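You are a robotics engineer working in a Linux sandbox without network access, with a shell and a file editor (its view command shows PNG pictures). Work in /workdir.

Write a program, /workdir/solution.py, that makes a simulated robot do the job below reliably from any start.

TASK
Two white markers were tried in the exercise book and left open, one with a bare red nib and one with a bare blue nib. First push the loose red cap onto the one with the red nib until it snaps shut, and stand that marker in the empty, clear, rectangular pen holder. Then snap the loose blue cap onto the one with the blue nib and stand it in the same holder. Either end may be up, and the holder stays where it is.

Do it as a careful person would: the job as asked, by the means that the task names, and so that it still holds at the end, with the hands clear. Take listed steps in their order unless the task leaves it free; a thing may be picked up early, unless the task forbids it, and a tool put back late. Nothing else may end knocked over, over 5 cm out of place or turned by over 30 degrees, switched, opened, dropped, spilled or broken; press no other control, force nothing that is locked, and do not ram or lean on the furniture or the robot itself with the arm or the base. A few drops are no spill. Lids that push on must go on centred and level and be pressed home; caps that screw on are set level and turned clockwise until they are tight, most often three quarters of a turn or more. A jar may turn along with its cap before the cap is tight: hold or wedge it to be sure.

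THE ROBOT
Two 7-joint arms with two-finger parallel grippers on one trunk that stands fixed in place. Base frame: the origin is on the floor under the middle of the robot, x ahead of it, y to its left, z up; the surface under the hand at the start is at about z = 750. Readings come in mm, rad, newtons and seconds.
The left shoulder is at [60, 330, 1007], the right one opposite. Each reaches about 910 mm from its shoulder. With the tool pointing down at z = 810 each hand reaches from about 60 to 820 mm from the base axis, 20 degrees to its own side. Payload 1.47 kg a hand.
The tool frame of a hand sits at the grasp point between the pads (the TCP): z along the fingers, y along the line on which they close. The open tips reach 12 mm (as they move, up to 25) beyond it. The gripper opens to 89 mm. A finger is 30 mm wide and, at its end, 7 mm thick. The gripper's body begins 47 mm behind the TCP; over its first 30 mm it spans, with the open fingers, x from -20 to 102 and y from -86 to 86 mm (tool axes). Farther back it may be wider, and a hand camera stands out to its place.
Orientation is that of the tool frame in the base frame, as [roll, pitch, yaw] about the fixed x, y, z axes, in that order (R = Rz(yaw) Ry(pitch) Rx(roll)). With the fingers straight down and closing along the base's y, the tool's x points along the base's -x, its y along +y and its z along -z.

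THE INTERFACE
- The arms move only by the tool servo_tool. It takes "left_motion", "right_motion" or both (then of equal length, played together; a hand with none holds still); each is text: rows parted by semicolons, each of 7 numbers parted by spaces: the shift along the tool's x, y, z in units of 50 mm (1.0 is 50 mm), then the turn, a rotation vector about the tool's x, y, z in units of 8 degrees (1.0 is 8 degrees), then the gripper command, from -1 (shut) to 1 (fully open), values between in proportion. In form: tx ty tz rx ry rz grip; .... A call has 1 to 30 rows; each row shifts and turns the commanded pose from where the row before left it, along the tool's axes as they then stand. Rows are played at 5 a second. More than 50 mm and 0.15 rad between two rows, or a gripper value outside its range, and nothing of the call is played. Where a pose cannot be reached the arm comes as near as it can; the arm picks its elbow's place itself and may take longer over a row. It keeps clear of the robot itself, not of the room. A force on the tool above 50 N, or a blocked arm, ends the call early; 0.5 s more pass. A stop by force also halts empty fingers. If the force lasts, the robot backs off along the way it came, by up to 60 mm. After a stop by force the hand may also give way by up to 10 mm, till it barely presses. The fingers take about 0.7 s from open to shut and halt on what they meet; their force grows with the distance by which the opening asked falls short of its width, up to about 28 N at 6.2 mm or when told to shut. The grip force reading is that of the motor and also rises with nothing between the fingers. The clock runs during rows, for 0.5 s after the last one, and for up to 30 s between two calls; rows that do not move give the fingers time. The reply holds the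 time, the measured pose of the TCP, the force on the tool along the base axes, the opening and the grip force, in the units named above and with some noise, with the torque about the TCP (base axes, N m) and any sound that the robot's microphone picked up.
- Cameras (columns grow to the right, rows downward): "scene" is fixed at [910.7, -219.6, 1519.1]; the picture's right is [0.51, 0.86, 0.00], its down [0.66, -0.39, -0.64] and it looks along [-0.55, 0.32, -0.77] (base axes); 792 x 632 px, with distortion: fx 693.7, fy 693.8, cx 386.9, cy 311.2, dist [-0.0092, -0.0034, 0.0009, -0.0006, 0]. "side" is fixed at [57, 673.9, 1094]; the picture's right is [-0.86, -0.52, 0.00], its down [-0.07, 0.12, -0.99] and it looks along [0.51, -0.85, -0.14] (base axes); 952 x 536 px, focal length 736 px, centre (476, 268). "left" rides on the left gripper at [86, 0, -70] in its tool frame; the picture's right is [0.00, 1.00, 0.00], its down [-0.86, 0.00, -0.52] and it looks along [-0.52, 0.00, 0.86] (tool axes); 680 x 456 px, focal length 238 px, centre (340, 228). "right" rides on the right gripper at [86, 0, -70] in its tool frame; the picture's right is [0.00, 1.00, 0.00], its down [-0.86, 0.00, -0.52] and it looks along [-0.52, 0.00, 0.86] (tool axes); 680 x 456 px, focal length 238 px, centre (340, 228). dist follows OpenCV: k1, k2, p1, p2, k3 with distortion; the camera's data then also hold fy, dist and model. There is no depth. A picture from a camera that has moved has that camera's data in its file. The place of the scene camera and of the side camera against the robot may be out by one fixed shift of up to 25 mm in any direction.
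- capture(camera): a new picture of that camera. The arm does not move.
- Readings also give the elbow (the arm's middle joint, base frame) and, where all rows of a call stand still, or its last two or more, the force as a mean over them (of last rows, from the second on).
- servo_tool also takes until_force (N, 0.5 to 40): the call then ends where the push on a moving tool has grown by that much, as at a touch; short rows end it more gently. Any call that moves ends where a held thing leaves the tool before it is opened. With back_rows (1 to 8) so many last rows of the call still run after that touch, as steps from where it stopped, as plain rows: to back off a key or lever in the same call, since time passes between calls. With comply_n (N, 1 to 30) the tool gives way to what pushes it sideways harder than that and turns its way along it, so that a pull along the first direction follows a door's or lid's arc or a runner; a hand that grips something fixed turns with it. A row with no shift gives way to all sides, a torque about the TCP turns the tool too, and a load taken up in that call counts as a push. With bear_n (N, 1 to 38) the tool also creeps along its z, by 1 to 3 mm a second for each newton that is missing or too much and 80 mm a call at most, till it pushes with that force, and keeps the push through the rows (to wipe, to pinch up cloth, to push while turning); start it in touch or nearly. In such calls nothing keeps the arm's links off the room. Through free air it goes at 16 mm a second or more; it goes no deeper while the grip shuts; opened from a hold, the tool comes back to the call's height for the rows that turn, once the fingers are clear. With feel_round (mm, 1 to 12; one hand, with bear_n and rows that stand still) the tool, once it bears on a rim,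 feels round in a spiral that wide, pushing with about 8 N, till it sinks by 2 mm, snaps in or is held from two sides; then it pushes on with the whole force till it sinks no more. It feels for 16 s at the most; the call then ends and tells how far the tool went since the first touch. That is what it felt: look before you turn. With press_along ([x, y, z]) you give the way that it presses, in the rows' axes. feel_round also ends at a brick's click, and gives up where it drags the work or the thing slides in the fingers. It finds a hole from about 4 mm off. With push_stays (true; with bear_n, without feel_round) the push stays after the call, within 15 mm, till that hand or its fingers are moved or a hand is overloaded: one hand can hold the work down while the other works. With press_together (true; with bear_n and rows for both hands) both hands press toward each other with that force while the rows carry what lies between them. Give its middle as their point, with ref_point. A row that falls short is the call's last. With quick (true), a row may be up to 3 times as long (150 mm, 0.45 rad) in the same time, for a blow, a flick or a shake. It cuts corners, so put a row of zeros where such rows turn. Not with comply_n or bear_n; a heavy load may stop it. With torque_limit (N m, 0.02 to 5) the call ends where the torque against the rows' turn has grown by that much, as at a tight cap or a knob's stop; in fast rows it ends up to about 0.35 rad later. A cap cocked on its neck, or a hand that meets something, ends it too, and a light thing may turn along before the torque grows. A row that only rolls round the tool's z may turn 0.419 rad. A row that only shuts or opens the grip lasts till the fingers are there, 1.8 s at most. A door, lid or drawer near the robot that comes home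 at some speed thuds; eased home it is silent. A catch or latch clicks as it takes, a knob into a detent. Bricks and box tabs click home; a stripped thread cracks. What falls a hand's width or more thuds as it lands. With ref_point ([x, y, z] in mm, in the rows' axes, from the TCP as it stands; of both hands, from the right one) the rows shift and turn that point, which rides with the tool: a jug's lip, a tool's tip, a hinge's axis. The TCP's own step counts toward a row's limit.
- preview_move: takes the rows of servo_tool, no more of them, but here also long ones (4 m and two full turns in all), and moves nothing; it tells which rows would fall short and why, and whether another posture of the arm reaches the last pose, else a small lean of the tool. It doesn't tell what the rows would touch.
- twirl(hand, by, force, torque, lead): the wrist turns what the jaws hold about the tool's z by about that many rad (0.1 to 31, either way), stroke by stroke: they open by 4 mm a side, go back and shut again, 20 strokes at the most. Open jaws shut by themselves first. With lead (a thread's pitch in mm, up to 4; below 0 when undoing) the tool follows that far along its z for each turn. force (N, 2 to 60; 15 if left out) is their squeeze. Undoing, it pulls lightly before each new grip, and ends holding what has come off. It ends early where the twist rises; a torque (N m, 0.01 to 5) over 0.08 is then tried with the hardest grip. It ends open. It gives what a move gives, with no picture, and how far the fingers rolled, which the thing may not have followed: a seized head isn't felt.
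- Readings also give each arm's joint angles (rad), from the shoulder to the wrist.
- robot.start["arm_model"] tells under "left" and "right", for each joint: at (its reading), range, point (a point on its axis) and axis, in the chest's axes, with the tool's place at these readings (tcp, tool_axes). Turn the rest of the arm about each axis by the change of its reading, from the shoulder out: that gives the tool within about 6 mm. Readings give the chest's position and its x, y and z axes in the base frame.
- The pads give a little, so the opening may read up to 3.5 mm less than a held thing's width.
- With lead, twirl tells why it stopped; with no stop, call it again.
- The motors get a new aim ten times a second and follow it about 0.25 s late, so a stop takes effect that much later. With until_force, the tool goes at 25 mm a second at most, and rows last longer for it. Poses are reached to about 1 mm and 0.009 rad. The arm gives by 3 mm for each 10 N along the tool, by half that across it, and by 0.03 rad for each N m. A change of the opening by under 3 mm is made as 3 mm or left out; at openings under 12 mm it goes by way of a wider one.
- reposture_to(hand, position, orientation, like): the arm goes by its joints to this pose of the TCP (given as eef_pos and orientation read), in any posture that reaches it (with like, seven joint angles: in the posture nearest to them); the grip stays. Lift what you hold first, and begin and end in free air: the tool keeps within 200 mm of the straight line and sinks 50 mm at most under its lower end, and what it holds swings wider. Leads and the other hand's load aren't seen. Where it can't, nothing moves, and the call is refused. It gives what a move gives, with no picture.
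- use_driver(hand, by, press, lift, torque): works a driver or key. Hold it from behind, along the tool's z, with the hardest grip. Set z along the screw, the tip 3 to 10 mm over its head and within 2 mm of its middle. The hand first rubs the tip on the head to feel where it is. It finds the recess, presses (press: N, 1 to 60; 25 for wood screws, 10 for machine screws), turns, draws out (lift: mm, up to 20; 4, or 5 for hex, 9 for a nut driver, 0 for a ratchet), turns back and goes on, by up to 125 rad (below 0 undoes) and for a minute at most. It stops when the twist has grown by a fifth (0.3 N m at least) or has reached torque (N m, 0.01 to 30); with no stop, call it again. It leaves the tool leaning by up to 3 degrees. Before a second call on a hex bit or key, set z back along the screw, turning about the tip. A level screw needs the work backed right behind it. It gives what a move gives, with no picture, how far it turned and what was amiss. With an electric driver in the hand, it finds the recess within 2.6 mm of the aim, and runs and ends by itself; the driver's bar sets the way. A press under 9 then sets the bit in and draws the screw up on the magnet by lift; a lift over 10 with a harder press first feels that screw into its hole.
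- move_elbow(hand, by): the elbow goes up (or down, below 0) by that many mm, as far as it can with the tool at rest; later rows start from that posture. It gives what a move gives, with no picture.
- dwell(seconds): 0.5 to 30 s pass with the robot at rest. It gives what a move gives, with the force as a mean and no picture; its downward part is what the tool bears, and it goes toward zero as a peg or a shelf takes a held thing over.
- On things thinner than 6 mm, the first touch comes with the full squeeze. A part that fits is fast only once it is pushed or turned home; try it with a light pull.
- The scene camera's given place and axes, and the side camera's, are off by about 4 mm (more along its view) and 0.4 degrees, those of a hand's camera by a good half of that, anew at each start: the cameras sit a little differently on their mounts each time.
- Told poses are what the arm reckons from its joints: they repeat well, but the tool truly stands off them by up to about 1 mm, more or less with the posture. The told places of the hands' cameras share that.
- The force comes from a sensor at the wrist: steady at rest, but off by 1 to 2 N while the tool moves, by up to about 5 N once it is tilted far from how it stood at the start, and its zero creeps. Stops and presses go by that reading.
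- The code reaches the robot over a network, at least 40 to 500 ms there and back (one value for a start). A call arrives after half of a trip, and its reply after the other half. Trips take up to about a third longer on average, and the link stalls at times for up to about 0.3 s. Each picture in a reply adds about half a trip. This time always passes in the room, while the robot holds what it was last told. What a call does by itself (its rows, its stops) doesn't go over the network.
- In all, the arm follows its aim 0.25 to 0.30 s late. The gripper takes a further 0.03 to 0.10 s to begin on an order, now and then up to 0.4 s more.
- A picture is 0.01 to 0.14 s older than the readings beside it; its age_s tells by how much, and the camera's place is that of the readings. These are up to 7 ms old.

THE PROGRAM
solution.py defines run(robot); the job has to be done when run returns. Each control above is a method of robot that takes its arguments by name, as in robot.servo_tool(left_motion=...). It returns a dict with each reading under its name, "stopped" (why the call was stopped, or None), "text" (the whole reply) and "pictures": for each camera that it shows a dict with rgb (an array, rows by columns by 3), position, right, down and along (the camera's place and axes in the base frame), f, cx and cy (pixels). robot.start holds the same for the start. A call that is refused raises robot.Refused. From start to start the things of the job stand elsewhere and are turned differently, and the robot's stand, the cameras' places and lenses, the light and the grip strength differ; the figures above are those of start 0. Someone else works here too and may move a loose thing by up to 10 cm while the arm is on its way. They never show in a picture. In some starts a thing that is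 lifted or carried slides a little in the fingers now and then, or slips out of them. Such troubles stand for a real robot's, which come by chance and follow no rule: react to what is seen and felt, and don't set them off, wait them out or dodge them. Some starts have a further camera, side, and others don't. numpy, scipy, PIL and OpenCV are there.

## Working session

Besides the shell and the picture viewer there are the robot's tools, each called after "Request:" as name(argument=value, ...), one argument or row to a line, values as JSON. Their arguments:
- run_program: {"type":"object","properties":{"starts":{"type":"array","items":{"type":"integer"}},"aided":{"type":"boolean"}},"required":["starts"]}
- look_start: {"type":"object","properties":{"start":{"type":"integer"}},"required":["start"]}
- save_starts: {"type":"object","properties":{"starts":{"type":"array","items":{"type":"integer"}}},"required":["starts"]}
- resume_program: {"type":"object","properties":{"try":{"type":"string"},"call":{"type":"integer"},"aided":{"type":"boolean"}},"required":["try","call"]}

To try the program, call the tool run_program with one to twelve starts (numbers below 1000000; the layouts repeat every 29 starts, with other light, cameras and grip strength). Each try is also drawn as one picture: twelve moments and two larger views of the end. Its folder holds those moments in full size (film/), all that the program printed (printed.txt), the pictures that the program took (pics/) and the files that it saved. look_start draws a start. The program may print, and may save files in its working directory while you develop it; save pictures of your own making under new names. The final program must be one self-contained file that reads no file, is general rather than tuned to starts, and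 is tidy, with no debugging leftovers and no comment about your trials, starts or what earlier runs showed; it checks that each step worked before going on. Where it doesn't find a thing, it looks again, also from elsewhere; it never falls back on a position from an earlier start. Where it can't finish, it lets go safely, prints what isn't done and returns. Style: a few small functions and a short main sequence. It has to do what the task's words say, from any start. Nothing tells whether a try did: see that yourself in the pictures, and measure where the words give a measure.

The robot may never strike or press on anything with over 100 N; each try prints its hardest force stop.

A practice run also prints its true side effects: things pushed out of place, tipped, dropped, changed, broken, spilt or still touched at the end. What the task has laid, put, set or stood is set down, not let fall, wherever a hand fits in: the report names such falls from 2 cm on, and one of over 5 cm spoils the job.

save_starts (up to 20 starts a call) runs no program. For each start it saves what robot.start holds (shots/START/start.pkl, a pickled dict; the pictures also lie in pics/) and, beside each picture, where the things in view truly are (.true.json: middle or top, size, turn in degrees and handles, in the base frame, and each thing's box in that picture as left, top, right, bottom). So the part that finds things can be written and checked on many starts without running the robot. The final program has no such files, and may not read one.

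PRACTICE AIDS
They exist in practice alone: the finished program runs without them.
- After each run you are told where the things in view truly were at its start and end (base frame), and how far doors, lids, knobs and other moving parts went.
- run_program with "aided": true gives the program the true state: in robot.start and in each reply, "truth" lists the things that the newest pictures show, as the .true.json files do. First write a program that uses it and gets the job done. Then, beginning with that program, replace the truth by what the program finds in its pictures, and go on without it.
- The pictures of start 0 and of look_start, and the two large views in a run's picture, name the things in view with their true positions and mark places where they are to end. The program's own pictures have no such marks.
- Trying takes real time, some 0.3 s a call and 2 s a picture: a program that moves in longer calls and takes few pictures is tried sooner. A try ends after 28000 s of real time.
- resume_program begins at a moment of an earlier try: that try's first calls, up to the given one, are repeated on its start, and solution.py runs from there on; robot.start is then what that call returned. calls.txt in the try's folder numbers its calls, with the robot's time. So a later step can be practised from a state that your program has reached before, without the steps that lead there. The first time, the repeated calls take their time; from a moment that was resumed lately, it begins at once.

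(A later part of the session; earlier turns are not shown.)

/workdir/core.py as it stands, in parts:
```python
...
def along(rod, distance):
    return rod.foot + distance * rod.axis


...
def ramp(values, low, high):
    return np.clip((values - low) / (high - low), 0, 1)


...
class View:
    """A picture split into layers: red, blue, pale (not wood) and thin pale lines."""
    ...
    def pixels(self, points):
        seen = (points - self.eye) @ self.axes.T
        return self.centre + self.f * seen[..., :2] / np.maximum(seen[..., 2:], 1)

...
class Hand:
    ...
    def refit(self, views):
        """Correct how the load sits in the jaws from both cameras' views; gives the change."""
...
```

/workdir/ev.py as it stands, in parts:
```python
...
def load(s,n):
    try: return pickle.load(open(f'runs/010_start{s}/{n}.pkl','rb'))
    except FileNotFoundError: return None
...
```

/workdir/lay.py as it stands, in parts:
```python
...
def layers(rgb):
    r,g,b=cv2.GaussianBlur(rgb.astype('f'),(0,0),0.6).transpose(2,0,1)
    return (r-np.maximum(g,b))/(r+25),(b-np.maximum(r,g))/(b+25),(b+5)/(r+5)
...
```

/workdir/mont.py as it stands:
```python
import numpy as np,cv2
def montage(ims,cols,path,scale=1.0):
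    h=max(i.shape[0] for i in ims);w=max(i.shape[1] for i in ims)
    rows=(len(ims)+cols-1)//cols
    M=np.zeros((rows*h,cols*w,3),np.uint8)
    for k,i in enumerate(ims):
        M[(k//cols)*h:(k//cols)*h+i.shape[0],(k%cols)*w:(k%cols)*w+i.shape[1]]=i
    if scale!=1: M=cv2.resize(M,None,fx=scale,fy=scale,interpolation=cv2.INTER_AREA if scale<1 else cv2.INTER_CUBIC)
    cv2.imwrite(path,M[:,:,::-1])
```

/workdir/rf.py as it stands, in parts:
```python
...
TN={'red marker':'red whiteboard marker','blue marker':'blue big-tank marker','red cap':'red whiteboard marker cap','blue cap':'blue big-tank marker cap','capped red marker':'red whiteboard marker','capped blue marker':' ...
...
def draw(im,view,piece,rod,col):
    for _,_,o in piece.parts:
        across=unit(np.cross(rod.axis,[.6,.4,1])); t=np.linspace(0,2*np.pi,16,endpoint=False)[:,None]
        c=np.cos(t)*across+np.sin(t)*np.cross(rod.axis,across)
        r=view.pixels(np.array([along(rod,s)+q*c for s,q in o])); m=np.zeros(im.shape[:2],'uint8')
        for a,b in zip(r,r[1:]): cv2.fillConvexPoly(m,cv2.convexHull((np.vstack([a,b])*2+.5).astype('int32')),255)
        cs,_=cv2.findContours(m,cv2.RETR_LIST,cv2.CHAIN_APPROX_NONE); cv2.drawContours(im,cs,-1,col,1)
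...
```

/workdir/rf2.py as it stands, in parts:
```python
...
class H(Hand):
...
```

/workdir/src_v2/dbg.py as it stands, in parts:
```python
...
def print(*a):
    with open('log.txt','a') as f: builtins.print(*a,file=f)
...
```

```bash
cd /workdir && cat rf.py rf2.py; grep -c "does not slide" runs/01[3469]_*/log.txt | grep -v ':0'; grep -h "feel left True left" runs/01[3469]_*/log.txt | head -0; for s in 3 5; do echo == $s; cut -c1-200 runs/019_start$s/log.txt | grep -v '^      v' | grep -v found; done
```

```text
import sys,glob,pickle,importlib
import numpy as np,cv2
import core as C
from core import *
from mont import montage
np.set_printoptions(precision=1,suppress=True,linewidth=200)
TN={'red marker':'red whiteboard marker','blue marker':'blue big-tank marker','red cap':'red whiteboard marker cap','blue cap':'blue big-tank marker cap','capped red marker':'red whiteboard marker','capped blue marker':'blue big-tank marker'}
P={p.name:p for c,o in OUTLINES.items() for pen in [Pen(c,**o)] for p in (pen.marker,pen.cap,pen.whole)}
def hide(view,pos,rot,w):
    side=np.sign((view.eye-pos)@rot[:,1])
    if abs((view.eye-pos)@rot[:,1])<20: return
    pts=np.array(list(product((-16,16),(side*(w-1),side*(w+8)),(-40,25))))
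    m=view.lit.astype('uint8'); cv2.fillConvexPoly(m,cv2.convexHull(view.pixels(pos+pts@rot.T).astype('int32')),0); view.lit=m>0
def draw(im,view,piece,rod,col):
    for _,_,o in piece.parts:
        across=unit(np.cross(rod.axis,[.6,.4,1])); t=np.linspace(0,2*np.pi,16,endpoint=False)[:,None]
        c=np.cos(t)*across+np.sin(t)*np.cross(rod.axis,across)
        r=view.pixels(np.array([along(rod,s)+q*c for s,q in o])); m=np.zeros(im.shape[:2],'uint8')
        for a,b in zip(r,r[1:]): cv2.fillConvexPoly(m,cv2.convexHull((np.vstack([a,b])*2+.5).astype('int32')),255)
        cs,_=cv2.findContours(m,cv2.RETR_LIST,cv2.CHAIN_APPROX_NONE); cv2.drawContours(im,cs,-1,col,1)
def refit(piece,pos,rot,load,views,floor=0.15,pen=float(__import__("os").environ.get("PEN",0.002))):
    before=Rod(pos+rot@load[0],rot@load[1])
    def slid(p):
        axis = Rotation.from_rotvec(p[2] * rot[:, 1], degrees=True).apply(before.axis)
        return Rod(along(before, piece.mark) + rot @ (p[0], 0, p[1]) - piece.mark * axis, axis)
    def score(p):
        r=slid(p)
        return sum(w*v.contrast(l,o,r) for v in views for w,l,o in piece.parts)/2-pen*np.linalg.norm(np.divide(p,(1,1,2)))
    starts = product(range(-15, 16, 3), range(-15, 16, 3), range(-16, 17, 8))
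    s,p=climb(score,max(starts,key=score),(1.5,1.5,3))
    return s,p,slid(p),before
if __name__=='__main__':
    ims=[]
    for d in sys.argv[1:]:
        fs=sorted(glob.glob(d+'/v*_put_cap_on.pkl')+glob.glob(d+'/v*_stand_in_holder.pkl'))
        for a,b in zip(fs[::2],fs[1::2]):
            D=[pickle.load(open(f,'rb')) for f in (a,b)]
            views=[View(x['pic'],x['eye'],x['axes']) for x in D]
            hs=[h for h in D[0]['hands'] if h[2]]
            for v in views:
                for pos,rot,name,load in hs: hide(v,pos,rot,P[name].radius)
            I=[cv2.resize(np.where(v.lit[...,None],x['pic']['rgb'],x['pic']['rgb']//2+np.uint8([60,0,60])),None,fx=2,fy=2) for x,v in zip(D,views)]
            for pos,rot,name,load in hs:
                pc=P[name]; s,p,rod,before=refit(pc,pos,rot,load,views); t=D[1]['T'][TN[name]]
                L=pc.length if 'capped' not in name else (141 if 'red' in name else 120)
                print(a[-26:],name,'%.2f'%s,p,'err',along(rod,L/2)-t['centre'],'was',along(before,L/2)-t['centre'],'tilt %.0f/%s'%(np.degrees(np.arccos(min(1,rod.axis[2]))),t['tilt']),[['%.2f'%v.contrast(l,o,rod) for w,l,o in pc.parts] for v in views])
                for im,v in zip(I,views): draw(im,v,pc,rod,(0,255,0))
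            ims+=[i[0:800,480:880] for i in I]
    montage(ims[:16],8,'v/a.png',0.6)
import sys,glob,pickle
from multiprocessing import Pool
import numpy as np
import core as C
from core import *
from rf import TN,P
class H(Hand):
    def __init__(s,pos,rot,name,load): s._p,s._r,s.piece,s.load,s.side=pos,rot,P[name],Rod(*load),'x'
    pos=property(lambda s:s._p); rot=property(lambda s:s._r)
def one(ab):
    a,b=ab; D=[pickle.load(open(f,'rb')) for f in ab]; out=[]
    views=[View(x['pic'],x['eye'],x['axes']) for x in D]
    for h in D[0]['hands']:
        if not h[2]: continue
        hand=H(*h); before=hand.carried; name=h[2]
        try: ch=hand.refit(views)
        except Trouble: ch=-1
        rod=hand.carried; t=D[1]['T'][TN[name]]; L=hand.piece.length if 'capped' not in name else (141 if 'red' in name else 120)
        tilt=lambda r:np.degrees(np.arccos(min(1,r.axis[2])))
        out.append((a[5:].replace('_put_cap_on.pkl','').replace('_stand_in_holder.pkl',''),name,ch,along(rod,L/2)-t['centre'],along(before,L/2)-t['centre'],tilt(rod),tilt(before),t['tilt']))
    return out
if __name__=='__main__':
    jobs=[]
    for d in sys.argv[1:]:
        fs=sorted(glob.glob(d+'/v*_put_cap_on.pkl')+glob.glob(d+'/v*_stand_in_holder.pkl')); jobs+=list(zip(fs[::2],fs[1::2]))
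    R=[r for o in Pool(2).map(one,jobs) for r in o]
    for nm in P:
        E=np.array([r[3] for r in R if r[1]==nm]); T=np.array([abs(r[5]-r[7]) for r in R if r[1]==nm])
        print(nm,len(E),'xy median %.1f z mean %.1f tilt median %.1f'%(np.median(np.linalg.norm(E[:,:2],axis=1)),E[:,2].mean(),np.median(T)))
    for r in R:
        if r[2]<0 or np.linalg.norm(r[3])>3.5 or abs(r[5]-r[7])>6: print(r[0],r[1],'ch %.1f'%r[2],r[3],'was',r[4],'tilt %.0f was %.0f true %s'%r[5:])
runs/019_start16/log.txt:2
runs/019_start4/log.txt:3
== 3
  chose right [ 597.7 -187.1  776.5] [ -7.3   0.  180. ] room 45
  grab right red marker 15.5 err [-0.9  0.4  0. ] tilt 90/90 yaw 173/-90.0 t 54.4 call 28
  chose left [650.9 153.3 792. ] [  90.    0. -165.] room 6
  grab left red cap 14.4 err [-1.1  0.7  0. ] tilt 0/1 yaw 0/-91.0 t 78.1 call 41
  chose right [ 459.2 -138.8  845.3] [-92.3   0.  -90. ] room 53
  feel right True left [ 0.6  0.5 16.9] foot [ 460.6 -119.5  750.9] F [ 0.  -0.3  0.3]
  refit red marker v8 score 0.62 [ 0.4 -0.4 -0.2] err [ 0.3 -0.4  0.8] tilt 0/0 yaw 86/-92.0
  refit red cap v8 score 0.67 [3.  0.  0.8] err [ 2.  -1.   0.2] tilt 1/1 yaw 146/-33.0
  feel left True left [-0.2  0.3  8.5] foot [ 460.3 -120.1  868.9] F [0.5 0.4 3. ]
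  feel left True left [ 0.  -0.1  7.3] foot  F [0.1 0.4 1. ]
    ! 141.1 snap None
  press True 24 [-1.3  2.2 23. ] [-1.7  2.3 24.3] [-1.7  2.8 24.6] [0.6 0.1 0.8] [ 458.  -116.5  941.6]
  grab left capped red marker 14.4 err [ 0.1 -0.2  0.9] tilt 0/0 yaw 86/-92.0 t 148.5 call 87
  chose left [ 651.4   67.2 1075.2] [ 156.     0.  -151.1] room 63
  refit capped red marker v10 score 0.47 [-2.2  2.4  0. ] err [-0.2  0.5 -2.3] tilt 0/0 yaw 147/-83.0
  feel left True left [-0.9 -0.2 13.2] foot [656.   64.6 751.2] F [1.2 0.  1.2]
  feel left False left [-0.2  0.   0.8] foot [656.5  64.8 754. ] F [0.8 0.1 0.1]
  in holder [ 24.1 -35.2 135. ] [[667.0, 56.0, 823.0], 15] t 203.6
  chose right [ 533.6 -107.   776.5] [-92.3   0.  180. ] room 90
  grab right blue marker 17.8 err [-0.6  0.9  0. ] tilt 90/90 yaw 88/177.0 t 230.3 call 129
  chose left [530.9 119.2 789. ] [-150.    0.  180.] room 28
  grab left blue cap 18.5 err [1.2 0.9 0.5] tilt 0/0 yaw 0/-90.0 t 253.4 call 143
  chose right [561.  -17.1 823.9] [-86.6   0.  -90.1] room 58
  feel right True left [ 0.3 -1.  16.9] foot [560.3  -0.9 750.9] F [ 0.2 -0.1  0.1]
  refit blue marker v19 score 0.65 [ 0.   0.  -0.2] err [ 0.2 -0.4  0.9] tilt 0/0 yaw 95/-87.0
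  refit blue cap v19 score 0.78 [ 0.   0.  -0.4] err [ 2.5 -0.3 -0.3] tilt 1/0 yaw -15/-147.0
  feel left True left [ 0.7 -0.7  7.9] foot [560.8  -1.7 844.8] F [ 0.4 -0.2  1.1]
  feel left True left [ 1.1 -0.3  8.7] foot  F [0.  0.  1.2]
    ! 312.9 snap None
  press True 17 [-1.9  0.8 16.8] [-1.7  1.  18. ] [-2.4  2.  18.8] [ 0.1 -0.4  0.1] [559.8  -1.  921.2]
  grab left capped blue marker 18.5 err [ 0.2 -0.3  0.9] tilt 0/0 yaw 95/-87.0 t 322.9 call 184
  chose left [ 651.3  107.4 1052. ] [ 159.4    0.  -150.9] room 52
  refit capped blue marker v21 score 0.59 [-0.4  2.8 -0.4] err [ 0.2 -0.4 -1.8] tilt 0/0 yaw -18/-81.0
  feel left True left [ 0.6  0.3 13.6] foot [656.2 107.1 751.6] F [ 0.9 -0.2  1.1]
  feel left False left [-0.5  0.   0.5] foot [655.9 107.5 754.1] F [0.9 0.1 0.2]
  in holder [-18.1  30.6 113.5] [[646.0, 113.0, 814.0], 10] t 378.5
END t 381.2 calls 212
== 5
  chose right [ 547.9 -236.3  776.5] [ -8.   0. 180.] room 45
  grab right red marker 15.7 err [-0.6 -0.5  0. ] tilt 90/90 yaw 172/-107.0 t 54.1 call 28
  chose left [600.8 100.1 789. ] [ -90.    0. -180.] room 15
  grab left red cap 14.8 err [-0.8  2.2  0. ] tilt 0/0 yaw 0/-90.0 t 79.7 call 42
  chose right [ 418.4 -178.9  845.2] [-94.7   0.  -90.1] room 48
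  feel right True left [-0.  -1.3 18.2] foot [ 419.8 -161.4  752.2] F [ 0.  -0.5  1.3]
  refit red marker v8 score 0.64 [ 0.2 -1.7 -0.4] err [ 0.4 -0.5  2. ] tilt 1/0 yaw 77/-95.0
  refit red cap v8 score 0.73 [-1.5  0.4  2.2] err [ 0.6 -0.5 -0.2] tilt 4/0 yaw 143/145.0
  feel left False left [0.3 0.7 5.4] foot [ 418.9 -162.5  866.9] F [0.7 0.  4.6]
  feel left True left [0.6 0.3 9.6] foot  F [ 0.5 -0.1  1. ]
    ! 133.4 snap None
  press True 13 [-0.4  1.  12.4] [ 0.1  0.7 12.7] [-0.9  2.1 13.3] [0.3 0.  0.2] [ 418.2 -160.7  941.5]
  grab left capped red marker 14.0 err [-0.3 -0.3  2.1] tilt 1/0 yaw 77/-95.0 t 142.0 call 77
  chose left [ 625.9   17.3 1075.2] [ 151.1    0.  -153.2] room 63
    short left [ 413.5 -158.7 1075.2] [  -0.3    0.1 -158.4] 0.0 [0.76, 0.26, 0.21, 2.04, -0.47, 0.44, 0.73]
  refit capped red marker v10 score 0.57 [0.  2.6 0. ] err [ 0.8 -1.   0.3] tilt 0/1 yaw -166/-89.0
  feel left True left [-0.4  0.6 15.3] foot [631.   20.5 753.3] F [ 0.9 -1.   0.2]
  feel left False left [ 0.2 -0.2 -0. ] foot [630.5  21.6 755.5] F [ 0.6 -0.2 -0.3]
  in holder [ 32.3 -28.7 135. ] [[637.0, 5.0, 823.0], 16] t 195.3
  chose right [ 483.8 -156.7  776.5] [-93.   0. 180.] room 79
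  grab right blue marker 17.6 err [-1.2  1.6  0. ] tilt 90/90 yaw 87/31.0 t 221.5 call 119
  chose left [480.5  69.5 789. ] [-165.    0.  180.] room 29
  grab left blue cap 19.3 err [1.9 0.3 0.5] tilt 0/0 yaw 0/-90.0 t 243.8 call 133
  chose right [501.  -57.1 825.1] [-86.6   0.  -90. ] room 51
  feel right True left [ 0.2  0.1 19.3] foot [500.4 -40.1 753.2] F [ 0.4 -0.3  1.8]
  refit blue marker v19 score 0.69 [ 0.2 -1.9  0.4] err [ 0.3 -0.1  3.4] tilt 0/0 yaw -111/-86.0
  refit blue cap v19 score 0.81 [ 2.6 -2.2 -1.7] err [ 5.1 -1.   1.7] tilt 3/0 yaw -26/-132.0
  feel left True left [0.4 0.1 7.9] foot [500.8 -41.3 847.4] F [ 2.  -0.8  2.2]
  feel left True left [ 0.2 -0.7  6. ] foot  F [ 0.1 -0.2  0.8]
    ! 295.3 snap None
  press True 11 [-0.6  0.1 10.4] [-0.6  0.  11.8] [-0.9  0.9 12.3] [ 0.3 -0.1  0.1] [500.7 -41.5 922.4]
  grab left capped blue marker 19.6 err [0.6 0.1 3.4] tilt 1/0 yaw -95/-86.0 t 305.0 call 168
  chose left [ 586.9   21.9 1051.1] [ 149.7    0.  -153. ] room 53
  refit capped blue marker v21 score 0.69 [-0.4  1.7  0. ] err [ 0.9 -0.5  1.4] tilt 0/0 yaw -90/-90.0
  feel left True left [-0.1 -0.2 17. ] foot [592.3  19.6 755. ] F [ 0.2 -0.9  0.1]
  feel left False left [-0.9  0.1  0.3] foot [591.1  19.4 757.4] F [ 0.2 -1.4 -0.3]
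  in holder [-29.9  20.7 113.5] [[585.0, 29.0, 814.0], 10] t 358.2
END t 360.9 calls 196
```

```bash
cd /workdir && cat > rf3.py <<'E'
import sys,glob,pickle
import numpy as np,cv2
from core import *
from rf import TN,P,draw
from rf2 import H
from mont import montage
np.set_printoptions(precision=1,suppress=True,linewidth=200)
ims=[]
for a in sys.argv[1:]:
    d,n=a.split(':'); n=int(n)
    D=[pickle.load(open(glob.glob('runs/%s/v%02d_*'%(d,k))[0],'rb')) for k in (n,n+1)]
    views=[View(x['pic'],x['eye'],x['axes']) for x in D]; K=2
    I=[cv2.resize(x['pic']['rgb'],None,fx=2,fy=2,interpolation=cv2.INTER_CUBIC) for x in D]; raw=[i.copy() for i in I]
    for h in D[0]['hands']:
        hand=H(*h); hand.refit(views); rod=hand.carried; t=D[1]['T'][TN[h[2]]]
        print(a,h[2],along(rod,hand.piece.length/2)-t['centre'],t)
        for im,v in zip(I,views): draw(im,v,hand.piece,rod,(0,255,0))
    for im,r,v in zip(I,raw,views):
        c=(v.pixels(rod.foot)*2).astype(int); c[1]=max(c[1],120)
        for q in (r,im): ims.append(cv2.resize(q[c[1]-120:c[1]+120,c[0]-75:c[0]+75],None,fx=2.5,fy=2.5,interpolation=cv2.INTER_CUBIC))
montage(ims,4,'v/a.png',1)
E
python rf3.py 019_start4:8 019_start5:19; sed -n 76,86p runs/019_start5/calls.txt
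```

```text
019_start4:8 red marker [-0.4  0.8  0.1] {'name': 'red whiteboard marker', 'centre': [420.0, -160.0, 821.0], 'size': [16.0, 16.0, 141.0], 'yaw': -95.0, 'tilt': 0, 'foot_top_z': [750.0, 891.0]}
019_start4:8 red cap [ 1.6 -1.2  0.3] {'name': 'red whiteboard marker cap', 'centre': [407.0, -150.0, 931.0], 'size': [16.0, 16.0, 36.0], 'yaw': -169.0, 'tilt': 0, 'foot_top_z': [913.0, 949.0]}
019_start5:19 blue marker [ 0.3 -0.1  3.4] {'name': 'blue big-tank marker', 'centre': [500.0, -41.0, 810.0], 'size': [18.0, 18.0, 120.0], 'yaw': -86.0, 'tilt': 0, 'foot_top_z': [750.0, 870.0]}
019_start5:19 blue cap [ 5.1 -1.   1.7] {'name': 'blue big-tank marker cap', 'centre': [484.0, -33.0, 915.0], 'size': [20.0, 19.0, 39.0], 'yaw': -132.0, 'tilt': 0, 'foot_top_z': [895.0, 934.0]}
76 140.8 s servo_tool
77 142.0 s servo_tool
78 143.0 s servo_tool
79 144.3 s servo_tool
80 144.4 s preview_move
81 146.1 s servo_tool
82 149.9 s servo_tool
83 151.0 s servo_tool
84 151.8 s servo_tool
85 154.5 s servo_tool
86 155.7 s servo_tool
```

View /workdir/v/a.png

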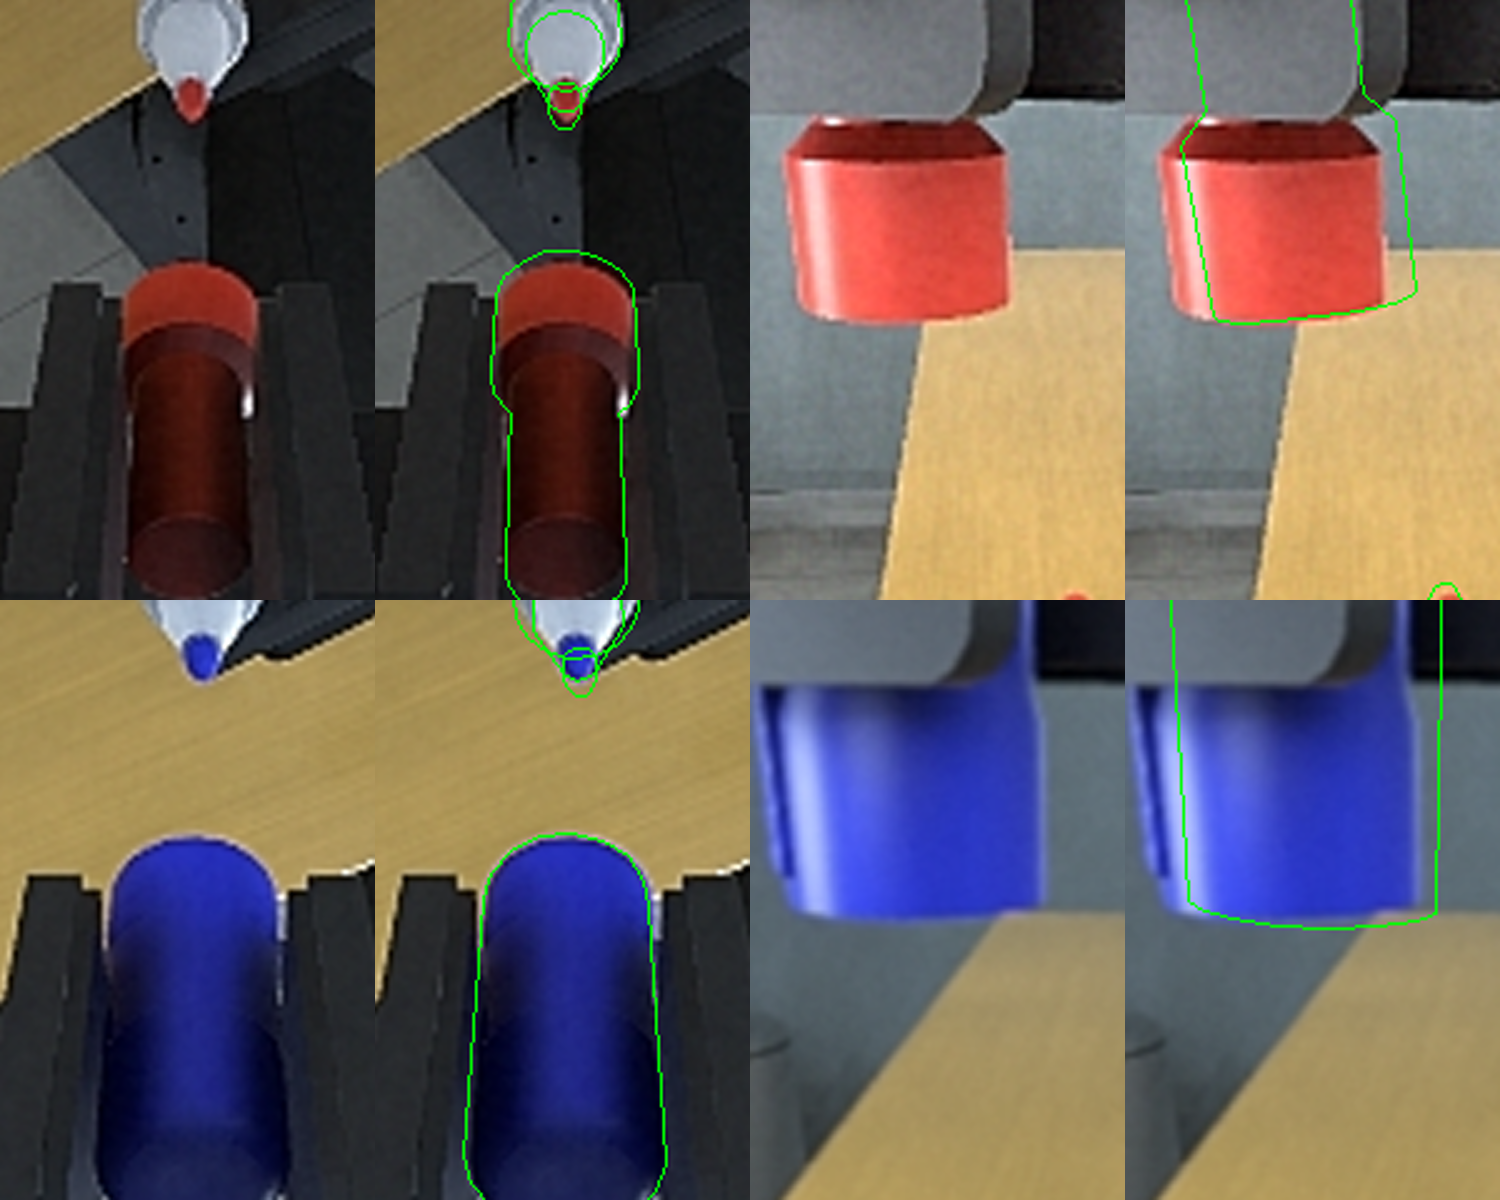

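```bash
cd /workdir && nproc && cat > rf4.py <<'E'
import sys,glob,pickle,os
from multiprocessing import Pool
import numpy as np,cv2
from core import *
from rf import TN,P
from rf2 import H
np.set_printoptions(precision=1,suppress=True,linewidth=200)
def mod(v,pic,mode):
    r,g,b=cv2.GaussianBlur(pic['rgb'].astype('float32'),(0,0),0.6).transpose(2,0,1)
    if 'h' in mode:
        v.layers['red']=ramp((r-g-np.abs(g-b))/(r+25),0.1,0.3); v.layers['blue']=ramp((b-np.maximum(r,g))/(b+25),0.15,0.32)
    if 'c' in mode:
        for c in ('red','blue'): v.layers[c]=cv2.morphologyEx(v.layers[c],cv2.MORPH_CLOSE,np.ones((9,9)))
    if 's' in mode:
        for c in ('red','blue'): v.layers[c]=np.minimum(v.layers[c]*2,1)
def one(a):
    ab,mode=a; D=[pickle.load(open(f,'rb')) for f in ab]; out={}
    views=[View(x['pic'],x['eye'],x['axes']) for x in D]
    for v,x in zip(views,D): mod(v,x['pic'],mode)
    for h in D[0]['hands']:
        if not h[2]: return None
        hand=H(*h); name=h[2]
        try: ch=hand.refit(views)
        except Trouble: return None
        rod=hand.carried; t=D[1]['T'][TN[name]]; L=hand.piece.length
        out['cap' if 'cap' in name else 'marker']=(rod,t,L,hand.rot)
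    (c,ct,cl,R),(m,mt,ml,_)=out['cap'],out['marker']
    tilt=lambda r:np.degrees(np.arccos(min(1,r.axis[2])))
    mid=(along(c,cl/2)-ct['centre'])-(along(m,ml/2)-mt['centre'])
    mouth=(c.foot-ct['centre'])-(along(m,ml)-mt['centre'])
    return ab[0][5:-17],name,mid@R,(mouth@R if ct['tilt']<=1 and mt['tilt']<=1 else None),tilt(c)-ct['tilt']
if __name__=='__main__':
    jobs=[]
    for d in sorted(sum([glob.glob(g) for g in sys.argv[2:]],[])):
        fs=sorted(glob.glob(d+'/v*_put_cap_on.pkl')); jobs+=list(zip(fs[::2],fs[1::2]))
    for mode in sys.argv[1].split(','):
        R=[r for r in Pool(2).map(one,[(j,mode) for j in jobs]) if r]
        for col in ('red','blue'):
            Q=[r for r in R if col in r[1]]; A=np.array([r[2][:2] for r in Q]); B=np.array([r[3][:2] for r in Q if r[3] is not None]); T=np.abs([r[4] for r in Q])
            print(mode,col,len(Q),'mid mean',A.mean(0),'sd',A.std(0),'| mouth',len(B),B.mean(0),B.std(0),'max %.1f'%np.linalg.norm(B,axis=1).max(),'| tilt med %.1f max %.0f'%(np.median(T),T.max()))
        if os.environ.get('V'):
            for r in R: print(r)
E
time python rf4.py n,c,h,hc,cs 'runs/01[3469]_*'
```

```text
2
n red 38 mid mean [ 1.1 -0.2] sd [1.2 0.6] | mouth 16 [-15.7  -0. ] [19.2  0.6] max 47.6 | tilt med 1.8 max 7
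n blue 23 mid mean [ 1.7 -0. ] sd [1.4 0.6] | mouth 13 [ 0.2 -0.3] [5.6 0.6] max 18.8 | tilt med 1.4 max 12
c red 38 mid mean [ 0.6 -0.2] sd [1.4 0.6] | mouth 16 [-16.   0.] [19.1  0.7] max 47.7 | tilt med 1.6 max 24
c blue 23 mid mean [ 1.2 -0. ] sd [1.  0.6] | mouth 13 [-0.1 -0.3] [5.5 0.6] max 18.9 | tilt med 1.8 max 9
h red 38 mid mean [ 0.9 -0. ] sd [1.3 0.7] | mouth 16 [-15.9  -0.3] [19.2  0.8] max 48.0 | tilt med 2.1 max 7
h blue 23 mid mean [ 1.6 -0. ] sd [1.4 0.6] | mouth 13 [ 0.3 -0.3] [5.5 0.6] max 18.3 | tilt med 1.5 max 14
hc red 38 mid mean [ 0.8 -0. ] sd [1.  0.7] | mouth 16 [-16.2  -0.2] [19.1  0.8] max 48.3 | tilt med 2.0 max 16
hc blue 23 mid mean [ 1.4 -0. ] sd [1.6 0.6] | mouth 13 [ 0.2 -0.3] [5.4 0.6] max 18.5 | tilt med 1.1 max 13
cs red 38 mid mean [ 0.5 -0.2] sd [1.3 0.6] | mouth 16 [-16.1  -0. ] [19.   0.7] max 47.7 | tilt med 1.7 max 22
cs blue 23 mid mean [ 1.5 -0. ] sd [1.2 0.6] | mouth 13 [-0.2 -0.3] [5.4 0.6] max 18.7 | tilt med 1.5 max 9
real	3m59.084s
user	7m4.657s
sys	0m2.661s
```

```bash
cd /workdir && cat > solution.py <<'E'
import numpy as np
from scipy.spatial.transform import Rotation
def show(r):
    print({k:v for k,v in r.items() if k not in ('pictures','truth','text','arm_model') and not k.startswith('right_') and 'chest' not in k})
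    print([(t['name'],t['centre'],t['tilt']) for t in r.get('truth',[]) if 'red white' in t['name']])
def run(robot):
    r=robot.start; show(r)
    R=Rotation.from_euler('xyz',r['left_orientation']).as_matrix()
    r=robot.servo_tool(left_motion='0 0 0 0 0 0 -1;0 0 0 0 0 0 -1',bear_n=8,feel_round=5,press_along=[float(v) for v in np.array([0,0,-1.])@R]); show(r); print(r['text'][:900])
    show(robot.capture(camera='right'))
E
sed -n 52,56p runs/019_start4/calls.txt
```

```text
52 101.7 s capture
53 103.9 s servo_tool
54 107.8 s servo_tool
55 108.9 s servo_tool
56 112.3 s servo_tool
```

Request:
resume_program(
  try="019_start4",
  call=54,
  aided=true,
)

```text
start 4: the program ran to its end; ended at 118 s after 2 calls; force stops 0; side effects: red board marker is still touched; red board marker/cap is still touched; picture: runs/021_start4/film.png
truly, at the start (base frame, mm): red whiteboard marker middle [570.0, -241.0, 758.0], turned 117.0 degrees; pen holder middle [548.0, -2.0, 801.0], turned -107.0 degrees; blue big-tank marker middle [483.0, -170.0, 759.0], turned 86.0 degrees; blue big-tank marker cap middle [480.0, 69.0, 769.0], turned -90.0 degrees; red whiteboard marker cap middle [600.0, 100.0, 768.0], turned -90.0 degrees
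truly, at the end (base frame, mm): red whiteboard marker middle [420.0, -160.0, 821.0], turned -95.0 degrees; pen holder middle [548.0, -2.0, 801.0], turned -107.0 degrees; blue big-tank marker middle [483.0, -170.0, 759.0], turned 86.0 degrees; red whiteboard marker cap middle [421.0, -159.0, 886.0], turned -170.0 degrees; right desk drawer middle [579.0, -270.0, 652.0], slid to 0.0 (shut 0.0, open 320.0); blue big-tank marker cap middle [480.0, 69.0, 769.0], turned -90.0 degrees; exercise book's right page middle [807.0, -140.0, 754.0], its own corners [[694.0, -85.0, 752.0], [711.0, -221.0, 754.0], [920.0, -195.0, 753.0], [902.0, -58.0, 752.0]], 100% lying open; exercise book middle [807.0, -141.0, 752.0], turned -83.0 degrees; exercise book cover middle [790.0, -3.0, 752.0], turned to 0.0 degrees (shut 180.0, open 0.0); exercise book's left page middle [789.0, -1.0, 754.0], its own corners [[677.0, 54.0, 753.0], [694.0, -83.0, 752.0], [902.0, -56.0, 752.0], [885.0, 80.0, 756.0]], 100% lying open
truly, parts that move: right desk drawer slides from 0 (shut) to 320 (open) mm: 0 at the start, 0 to 0 on the way, 0 at the end; scale power key slides from 0 (shut) to 2 (open) mm: -0 at the start, -0 to -0 on the way, -0 at the end; scale tare key slides from 0 (shut) to 2 (open) mm: -0 at the start, -0 to -0 on the way, -0 at the end; left desk drawer slides from 0 (shut) to 320 (open) mm: 0 at the start, 0 to 0 on the way, 0 at the end; exercise book cover turns from 180 (shut) to 0 (open) degrees: 0 at the start, 0 to 0 on the way, 0 at the end
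[0.2, 0.0, 0.5], 'left_wrist_torque': [0.03, 0.02, 0.0], 'left_opening': 14.7, 'left_finger_force': 27.0, 'left_joint angles': [0.792, 0.621, 0.187, 1.292, -0.066, 1.346, 0.365], 'left_elbow': [202.1, 172.1, 1215.2], "left joints allow a turn about the tool's z of": [3.665, -2.967], 'stopped in row 17 (left hand)': "the force on the tool changed by as much as was asked; the commanded pose now lies on the row's line, as far along as the tool got"}
[('red whiteboard marker', [420.0, -160.0, 821.0], 0), ('red whiteboard marker cap', [418.0, -159.0, 903.0], 7)]
{'stopped': 'stopped in row 2 (left hand): it sank and bears again, or is held from two sides; the commanded pose is now the measured one', 'clock': 117.7, 'left_eef_pos': [424.3, -161.9, 906.4], 'left_orientation': [3.135, 0.117, -0.606], 'left_wrist_force': [-0.1, 0.2, 1.4], 'left_mean force': [-0.48, 0.42, 6.76], 'left_wrist_torque': [0.01, 0.04, 0.0], 'left_opening': 14.7, 'left_finger_force': 26.8, 'left_joint angles': [0.789, 0.642, 0.187, 1.307, -0.07, 1.309, 0.361], 'left_elbow': [206.0, 169.0, 1210.9], "left joints allow a turn about the tool's z of": [3.665, -2.967], 'the left tool went since the first touch': [2.4, -0.8, -16.8], 'stopped in row 2 (left hand)': 'it sank and bears again, or is held from two sides; the commanded pose is now the measured one'}
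[('red whiteboard marker', [420.0, -160.0, 821.0], 0), ('red whiteboard marker cap', [421.0, -159.0, 886.0], 4)]
clock: 117.7
left_eef_pos: [424.3, -161.9, 906.4]
left_orientation: [3.135, 0.117, -0.606]
left_wrist_force: [-0.1, 0.2, 1.4]
left_mean force: [-0.48, 0.42, 6.76]
left_wrist_torque: [0.01, 0.04, 0.0]
left_opening: 14.7
left_finger_force: 26.8
left_joint angles: [0.789, 0.642, 0.187, 1.307, -0.07, 1.309, 0.361]
left_elbow: [206.0, 169.0, 1210.9]
right_eef_pos: [418.3, -178.9, 844.9]
right_orientation: [-1.525, -1.565, -0.127]
right_wrist_force: [0.8, -3.2, 3.0]
right_mean force: [1.16, -3.8, 2.82]
right_wrist_torque: [-0.44, 0.04, 0.11]
right_opening: 15.5
right_finger_force: 27.1
right_joint angles: [2.26, -0.6, -2.55, 2.44, 1.213, 1.325, -2.857]
right_elbow: [211.0, -467.0, 1224.1]
left joints allow a turn about the tool's z of: [3.665, -2.967]
the left tool went since the first touch: [2.4, -0.8, -16.8]
chest position: [0.0, 0.2, 1007.1]
chest axes: [[1.0, 0.0, 0.0], [0.0, 1.0, 0.0], [
{'stopped': None, 'taken': ''}
[('red whiteboard marker', [420.0, -160.0, 821.0], 0), ('red whiteboard marker cap', [421.0, -159.0, 886.0], 4)]
```

```bash
cd /workdir && cat > solution.py <<'E'
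import numpy as np
from scipy.spatial.transform import Rotation
def show(r):
    print({k:v for k,v in r.items() if k not in ('pictures','truth','text','arm_model') and 'chest' not in k and 'torque' not in k and 'allow' not in k})
def run(robot):
    show(robot.start)
E
grep -n "short" runs/01[3469]_*/log.txt | cut -c1-200 | head -20
```

```text
runs/013_start11/log.txt:24:    short left [570.5  18.  949.9] [-1.1  0.7 -6.1] 0.0 [1.17, 0.54, -0.77, 1.55, 0.34, 1.17, -0.09]
runs/013_start11/log.txt:28:    short left [571.2  17.8 945.2] [ -0.9   1.7 -13.1] 0.0 [1.1, 0.6, -0.72, 1.47, 0.35, 1.25, -0.1]
runs/013_start11/log.txt:56:    short left [507.3  21.4 925.7] [-0.1  0.6 -4.5] 0.0 [1.12, 0.33, -0.57, 1.81, 0.2, 1.06, 0.09]
runs/013_start11/log.txt:60:    short left [507.   21.6 925.3] [ -1.2   1.6 -13.3] 0.0 [1.1, 0.33, -0.56, 1.83, 0.2, 1.03, 0.09]
runs/013_start17/log.txt:25:    short left [567.2  20.8 948.4] [-0.8 -0.1 -6. ] 0.0 [0.51, 0.42, 0.04, 1.56, -0.02, 1.14, 0.11]
runs/013_start17/log.txt:29:    short left [567.   20.8 943.4] [ -2.1   0.9 -17.2] 0.0 [0.51, 0.44, 0.05, 1.57, -0.02, 1.12, 0.11]
runs/013_start17/log.txt:74:    short left [508.6  26.9 926.3] [-0.3  1.  -6.3] 0.0 [0.46, 0.3, 0.14, 1.79, -0.03, 1.08, 0.24]
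runs/013_start17/log.txt:78:    short left [507.   27.3 924.4] [ -1.1   2.8 -13.8] 0.0 [0.46, 0.28, 0.14, 1.86, -0.04, 1.01, 0.25]
runs/013_start19/log.txt:42:    short left [530.8   3.7 949.9] [-0.4  0.7 -6.1] 0.0 [0.51, 0.36, 0.13, 1.64, -0.09, 1.14, 0.25]
runs/013_start19/log.txt:46:    short left [532.5   3.1 947. ] [ -1.4   1.6 -11.9] 0.0 [0.5, 0.39, 0.13, 1.62, -0.08, 1.16, 0.23]
runs/013_start19/log.txt:74:    short left [529.6 -29.8 925.2] [-0.7  1.1 -5.9] 0.0 [0.33, 0.5, 0.41, 1.54, -0.22, 1.18, 0.11]
runs/013_start19/log.txt:78:    short left [530.8 -30.7 925. ] [ -0.8   2.3 -14.6] 0.0 [0.32, 0.49, 0.41, 1.59, -0.21, 1.11, 0.09]
runs/013_start2/log.txt:24:    short left [605.9  53.5 949.5] [-0.1 -0.1 -9.1] 0.0 [0.47, 0.44, 0.02, 1.55, -0.07, 1.08, 0.5]
runs/013_start2/log.txt:28:    short left [609.5  52.7 944. ] [ -0.9   1.5 -10.2] 0.0 [0.45, 0.53, 0.03, 1.41, -0.03, 1.21, 0.47]
runs/013_start2/log.txt:30:    short right [646.2 -13.3 846. ] [-17.3  29.9   1.9] 0.0 [0.18, 1.6, -0.15, 0.38, 1.57, 1.92, -2.01]
runs/013_start2/log.txt:32:    short right [628.9  16.6 972.7] [  0.5  -7.6 -27.4] 0.0 [0.2, 1.22, -0.14, 0.79, 1.51, 1.94, -2.02]
runs/013_start2/log.txt:33:    short right [ 520.  -330.   972.7] [-0.2  5.5 14.9] 1.7 [0.56, -0.07, -0.54, 2.05, -0.01, 1.13, -1.02]
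runs/013_start2/log.txt:59:    short left [471.9 -67.7 923.6] [-1.9 -0.6 -5.7] 0.0 [0.4, 0.16, 0.36, 2.18, 0.04, 0.36, 0.37]
runs/013_start2/log.txt:63:    short left [474.8 -70.  921.5] [ -2.   0. -16.] 0.0 [0.36, 0.29, 0.38, 1.96, 0.12, 0.7, 0.27]
runs/013_start2/log.txt:64:    short feel left [ 1.1 -0.8  2.8] [0.39, 0.14, 0.37, 2.2, 0.04, 0.34, 0.38]
```

Request:
resume_program(
  try="019_start5",
  call=84,
  aided=true,
)

```text
start 5: the program ran to its end; ended at 152 s after 0 calls; force stops 0; side effects: red board marker/cap is still touched; picture: runs/022_start5/film.png
truly, at the start (base frame, mm): red whiteboard marker middle [570.0, -241.0, 758.0], turned 117.0 degrees; pen holder middle [611.0, 17.0, 801.0], turned -6.0 degrees; blue big-tank marker middle [483.0, -170.0, 759.0], turned 86.0 degrees; blue big-tank marker cap middle [480.0, 69.0, 769.0], turned -90.0 degrees; red whiteboard marker cap middle [600.0, 100.0, 768.0], turned -90.0 degrees
truly, at the end (base frame, mm): red whiteboard marker middle [419.0, -163.0, 825.0], turned -95.0 degrees; pen holder middle [611.0, 17.0, 801.0], turned -6.0 degrees; blue big-tank marker middle [483.0, -170.0, 759.0], turned 86.0 degrees; red whiteboard marker cap middle [419.0, -163.0, 888.0], turned 144.0 degrees; blue big-tank marker cap middle [480.0, 69.0, 769.0], turned -90.0 degrees; right desk drawer middle [579.0, -270.0, 652.0], slid to 0.0 (shut 0.0, open 320.0); charging pad middle [700.0, -585.0, 754.0], turned -90.0 degrees; exercise book's right page middle [807.0, -140.0, 754.0], its own corners [[694.0, -85.0, 752.0], [711.0, -221.0, 754.0], [920.0, -195.0, 753.0], [902.0, -58.0, 752.0]], 100% lying open; exercise book middle [807.0, -141.0, 752.0], turned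 -83.0 degrees; game controller middle [912.0, -337.0, 768.0], turned -90.0 degrees; exercise book's left page middle [789.0, -1.0, 754.0], its own corners [[677.0, 54.0, 753.0], [694.0, -83.0, 752.0], [902.0, -56.0, 752.0], [885.0, 80.0, 756.0]], 100% lying open; exercise book cover middle [790.0, -3.0, 752.0], turned to 0.0 degrees (shut 180.0, open 0.0); charging pad lead middle [800.0, -629.0, 752.0]
truly, parts that move: right desk drawer slides from 0 (shut) to 320 (open) mm: 0 at the start, 0 to 0 on the way, 0 at the end; scale power key slides from 0 (shut) to 2 (open) mm: -0 at the start, -0 to -0 on the way, -0 at the end; scale tare key slides from 0 (shut) to 2 (open) mm: -0 at the start, -0 to -0 on the way, -0 at the end; left desk drawer slides from 0 (shut) to 320 (open) mm: 0 at the start, 0 to 0 on the way, 0 at the end; exercise book cover turns from 180 (shut) to 0 (open) degrees: 0 at the start, 0 to 0 on the way, 0 at the end
{'stopped': None, 'clock': 151.8, 'left_eef_pos': [413.4, -158.9, 916.8], 'left_orientation': [3.126, -0.473, -0.607], 'left_wrist_force': [0.8, -1.1, -0.7], 'left_opening': 14.0, 'left_finger_force': 28.2, 'left_joint angles': [0.763, 0.255, 0.206, 2.042, -0.469, 0.435, 0.728], 'left_elbow': [142.0, 237.1, 1277.9], 'left hand out of reach, approached as far as the arm can': 'row 1 (row 1: the arm would meet the other arm; short by 28.0 mm and 0.0 rad)', 'right_eef_pos': [540.6, -330.4, 960.3], 'right_orientation': [-3.141, 0.004, 1.049], 'right_wrist_force': [-0.2, 0.3, 0.4], 'right_opening': 32.4, 'right_finger_force': 0.1, 'right_joint angles': [1.299, 0.97, -1.759, 1.932, 0.944, 1.515, -1.723], 'right_elbow': [173.0, -116.1, 1181.2]}
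```

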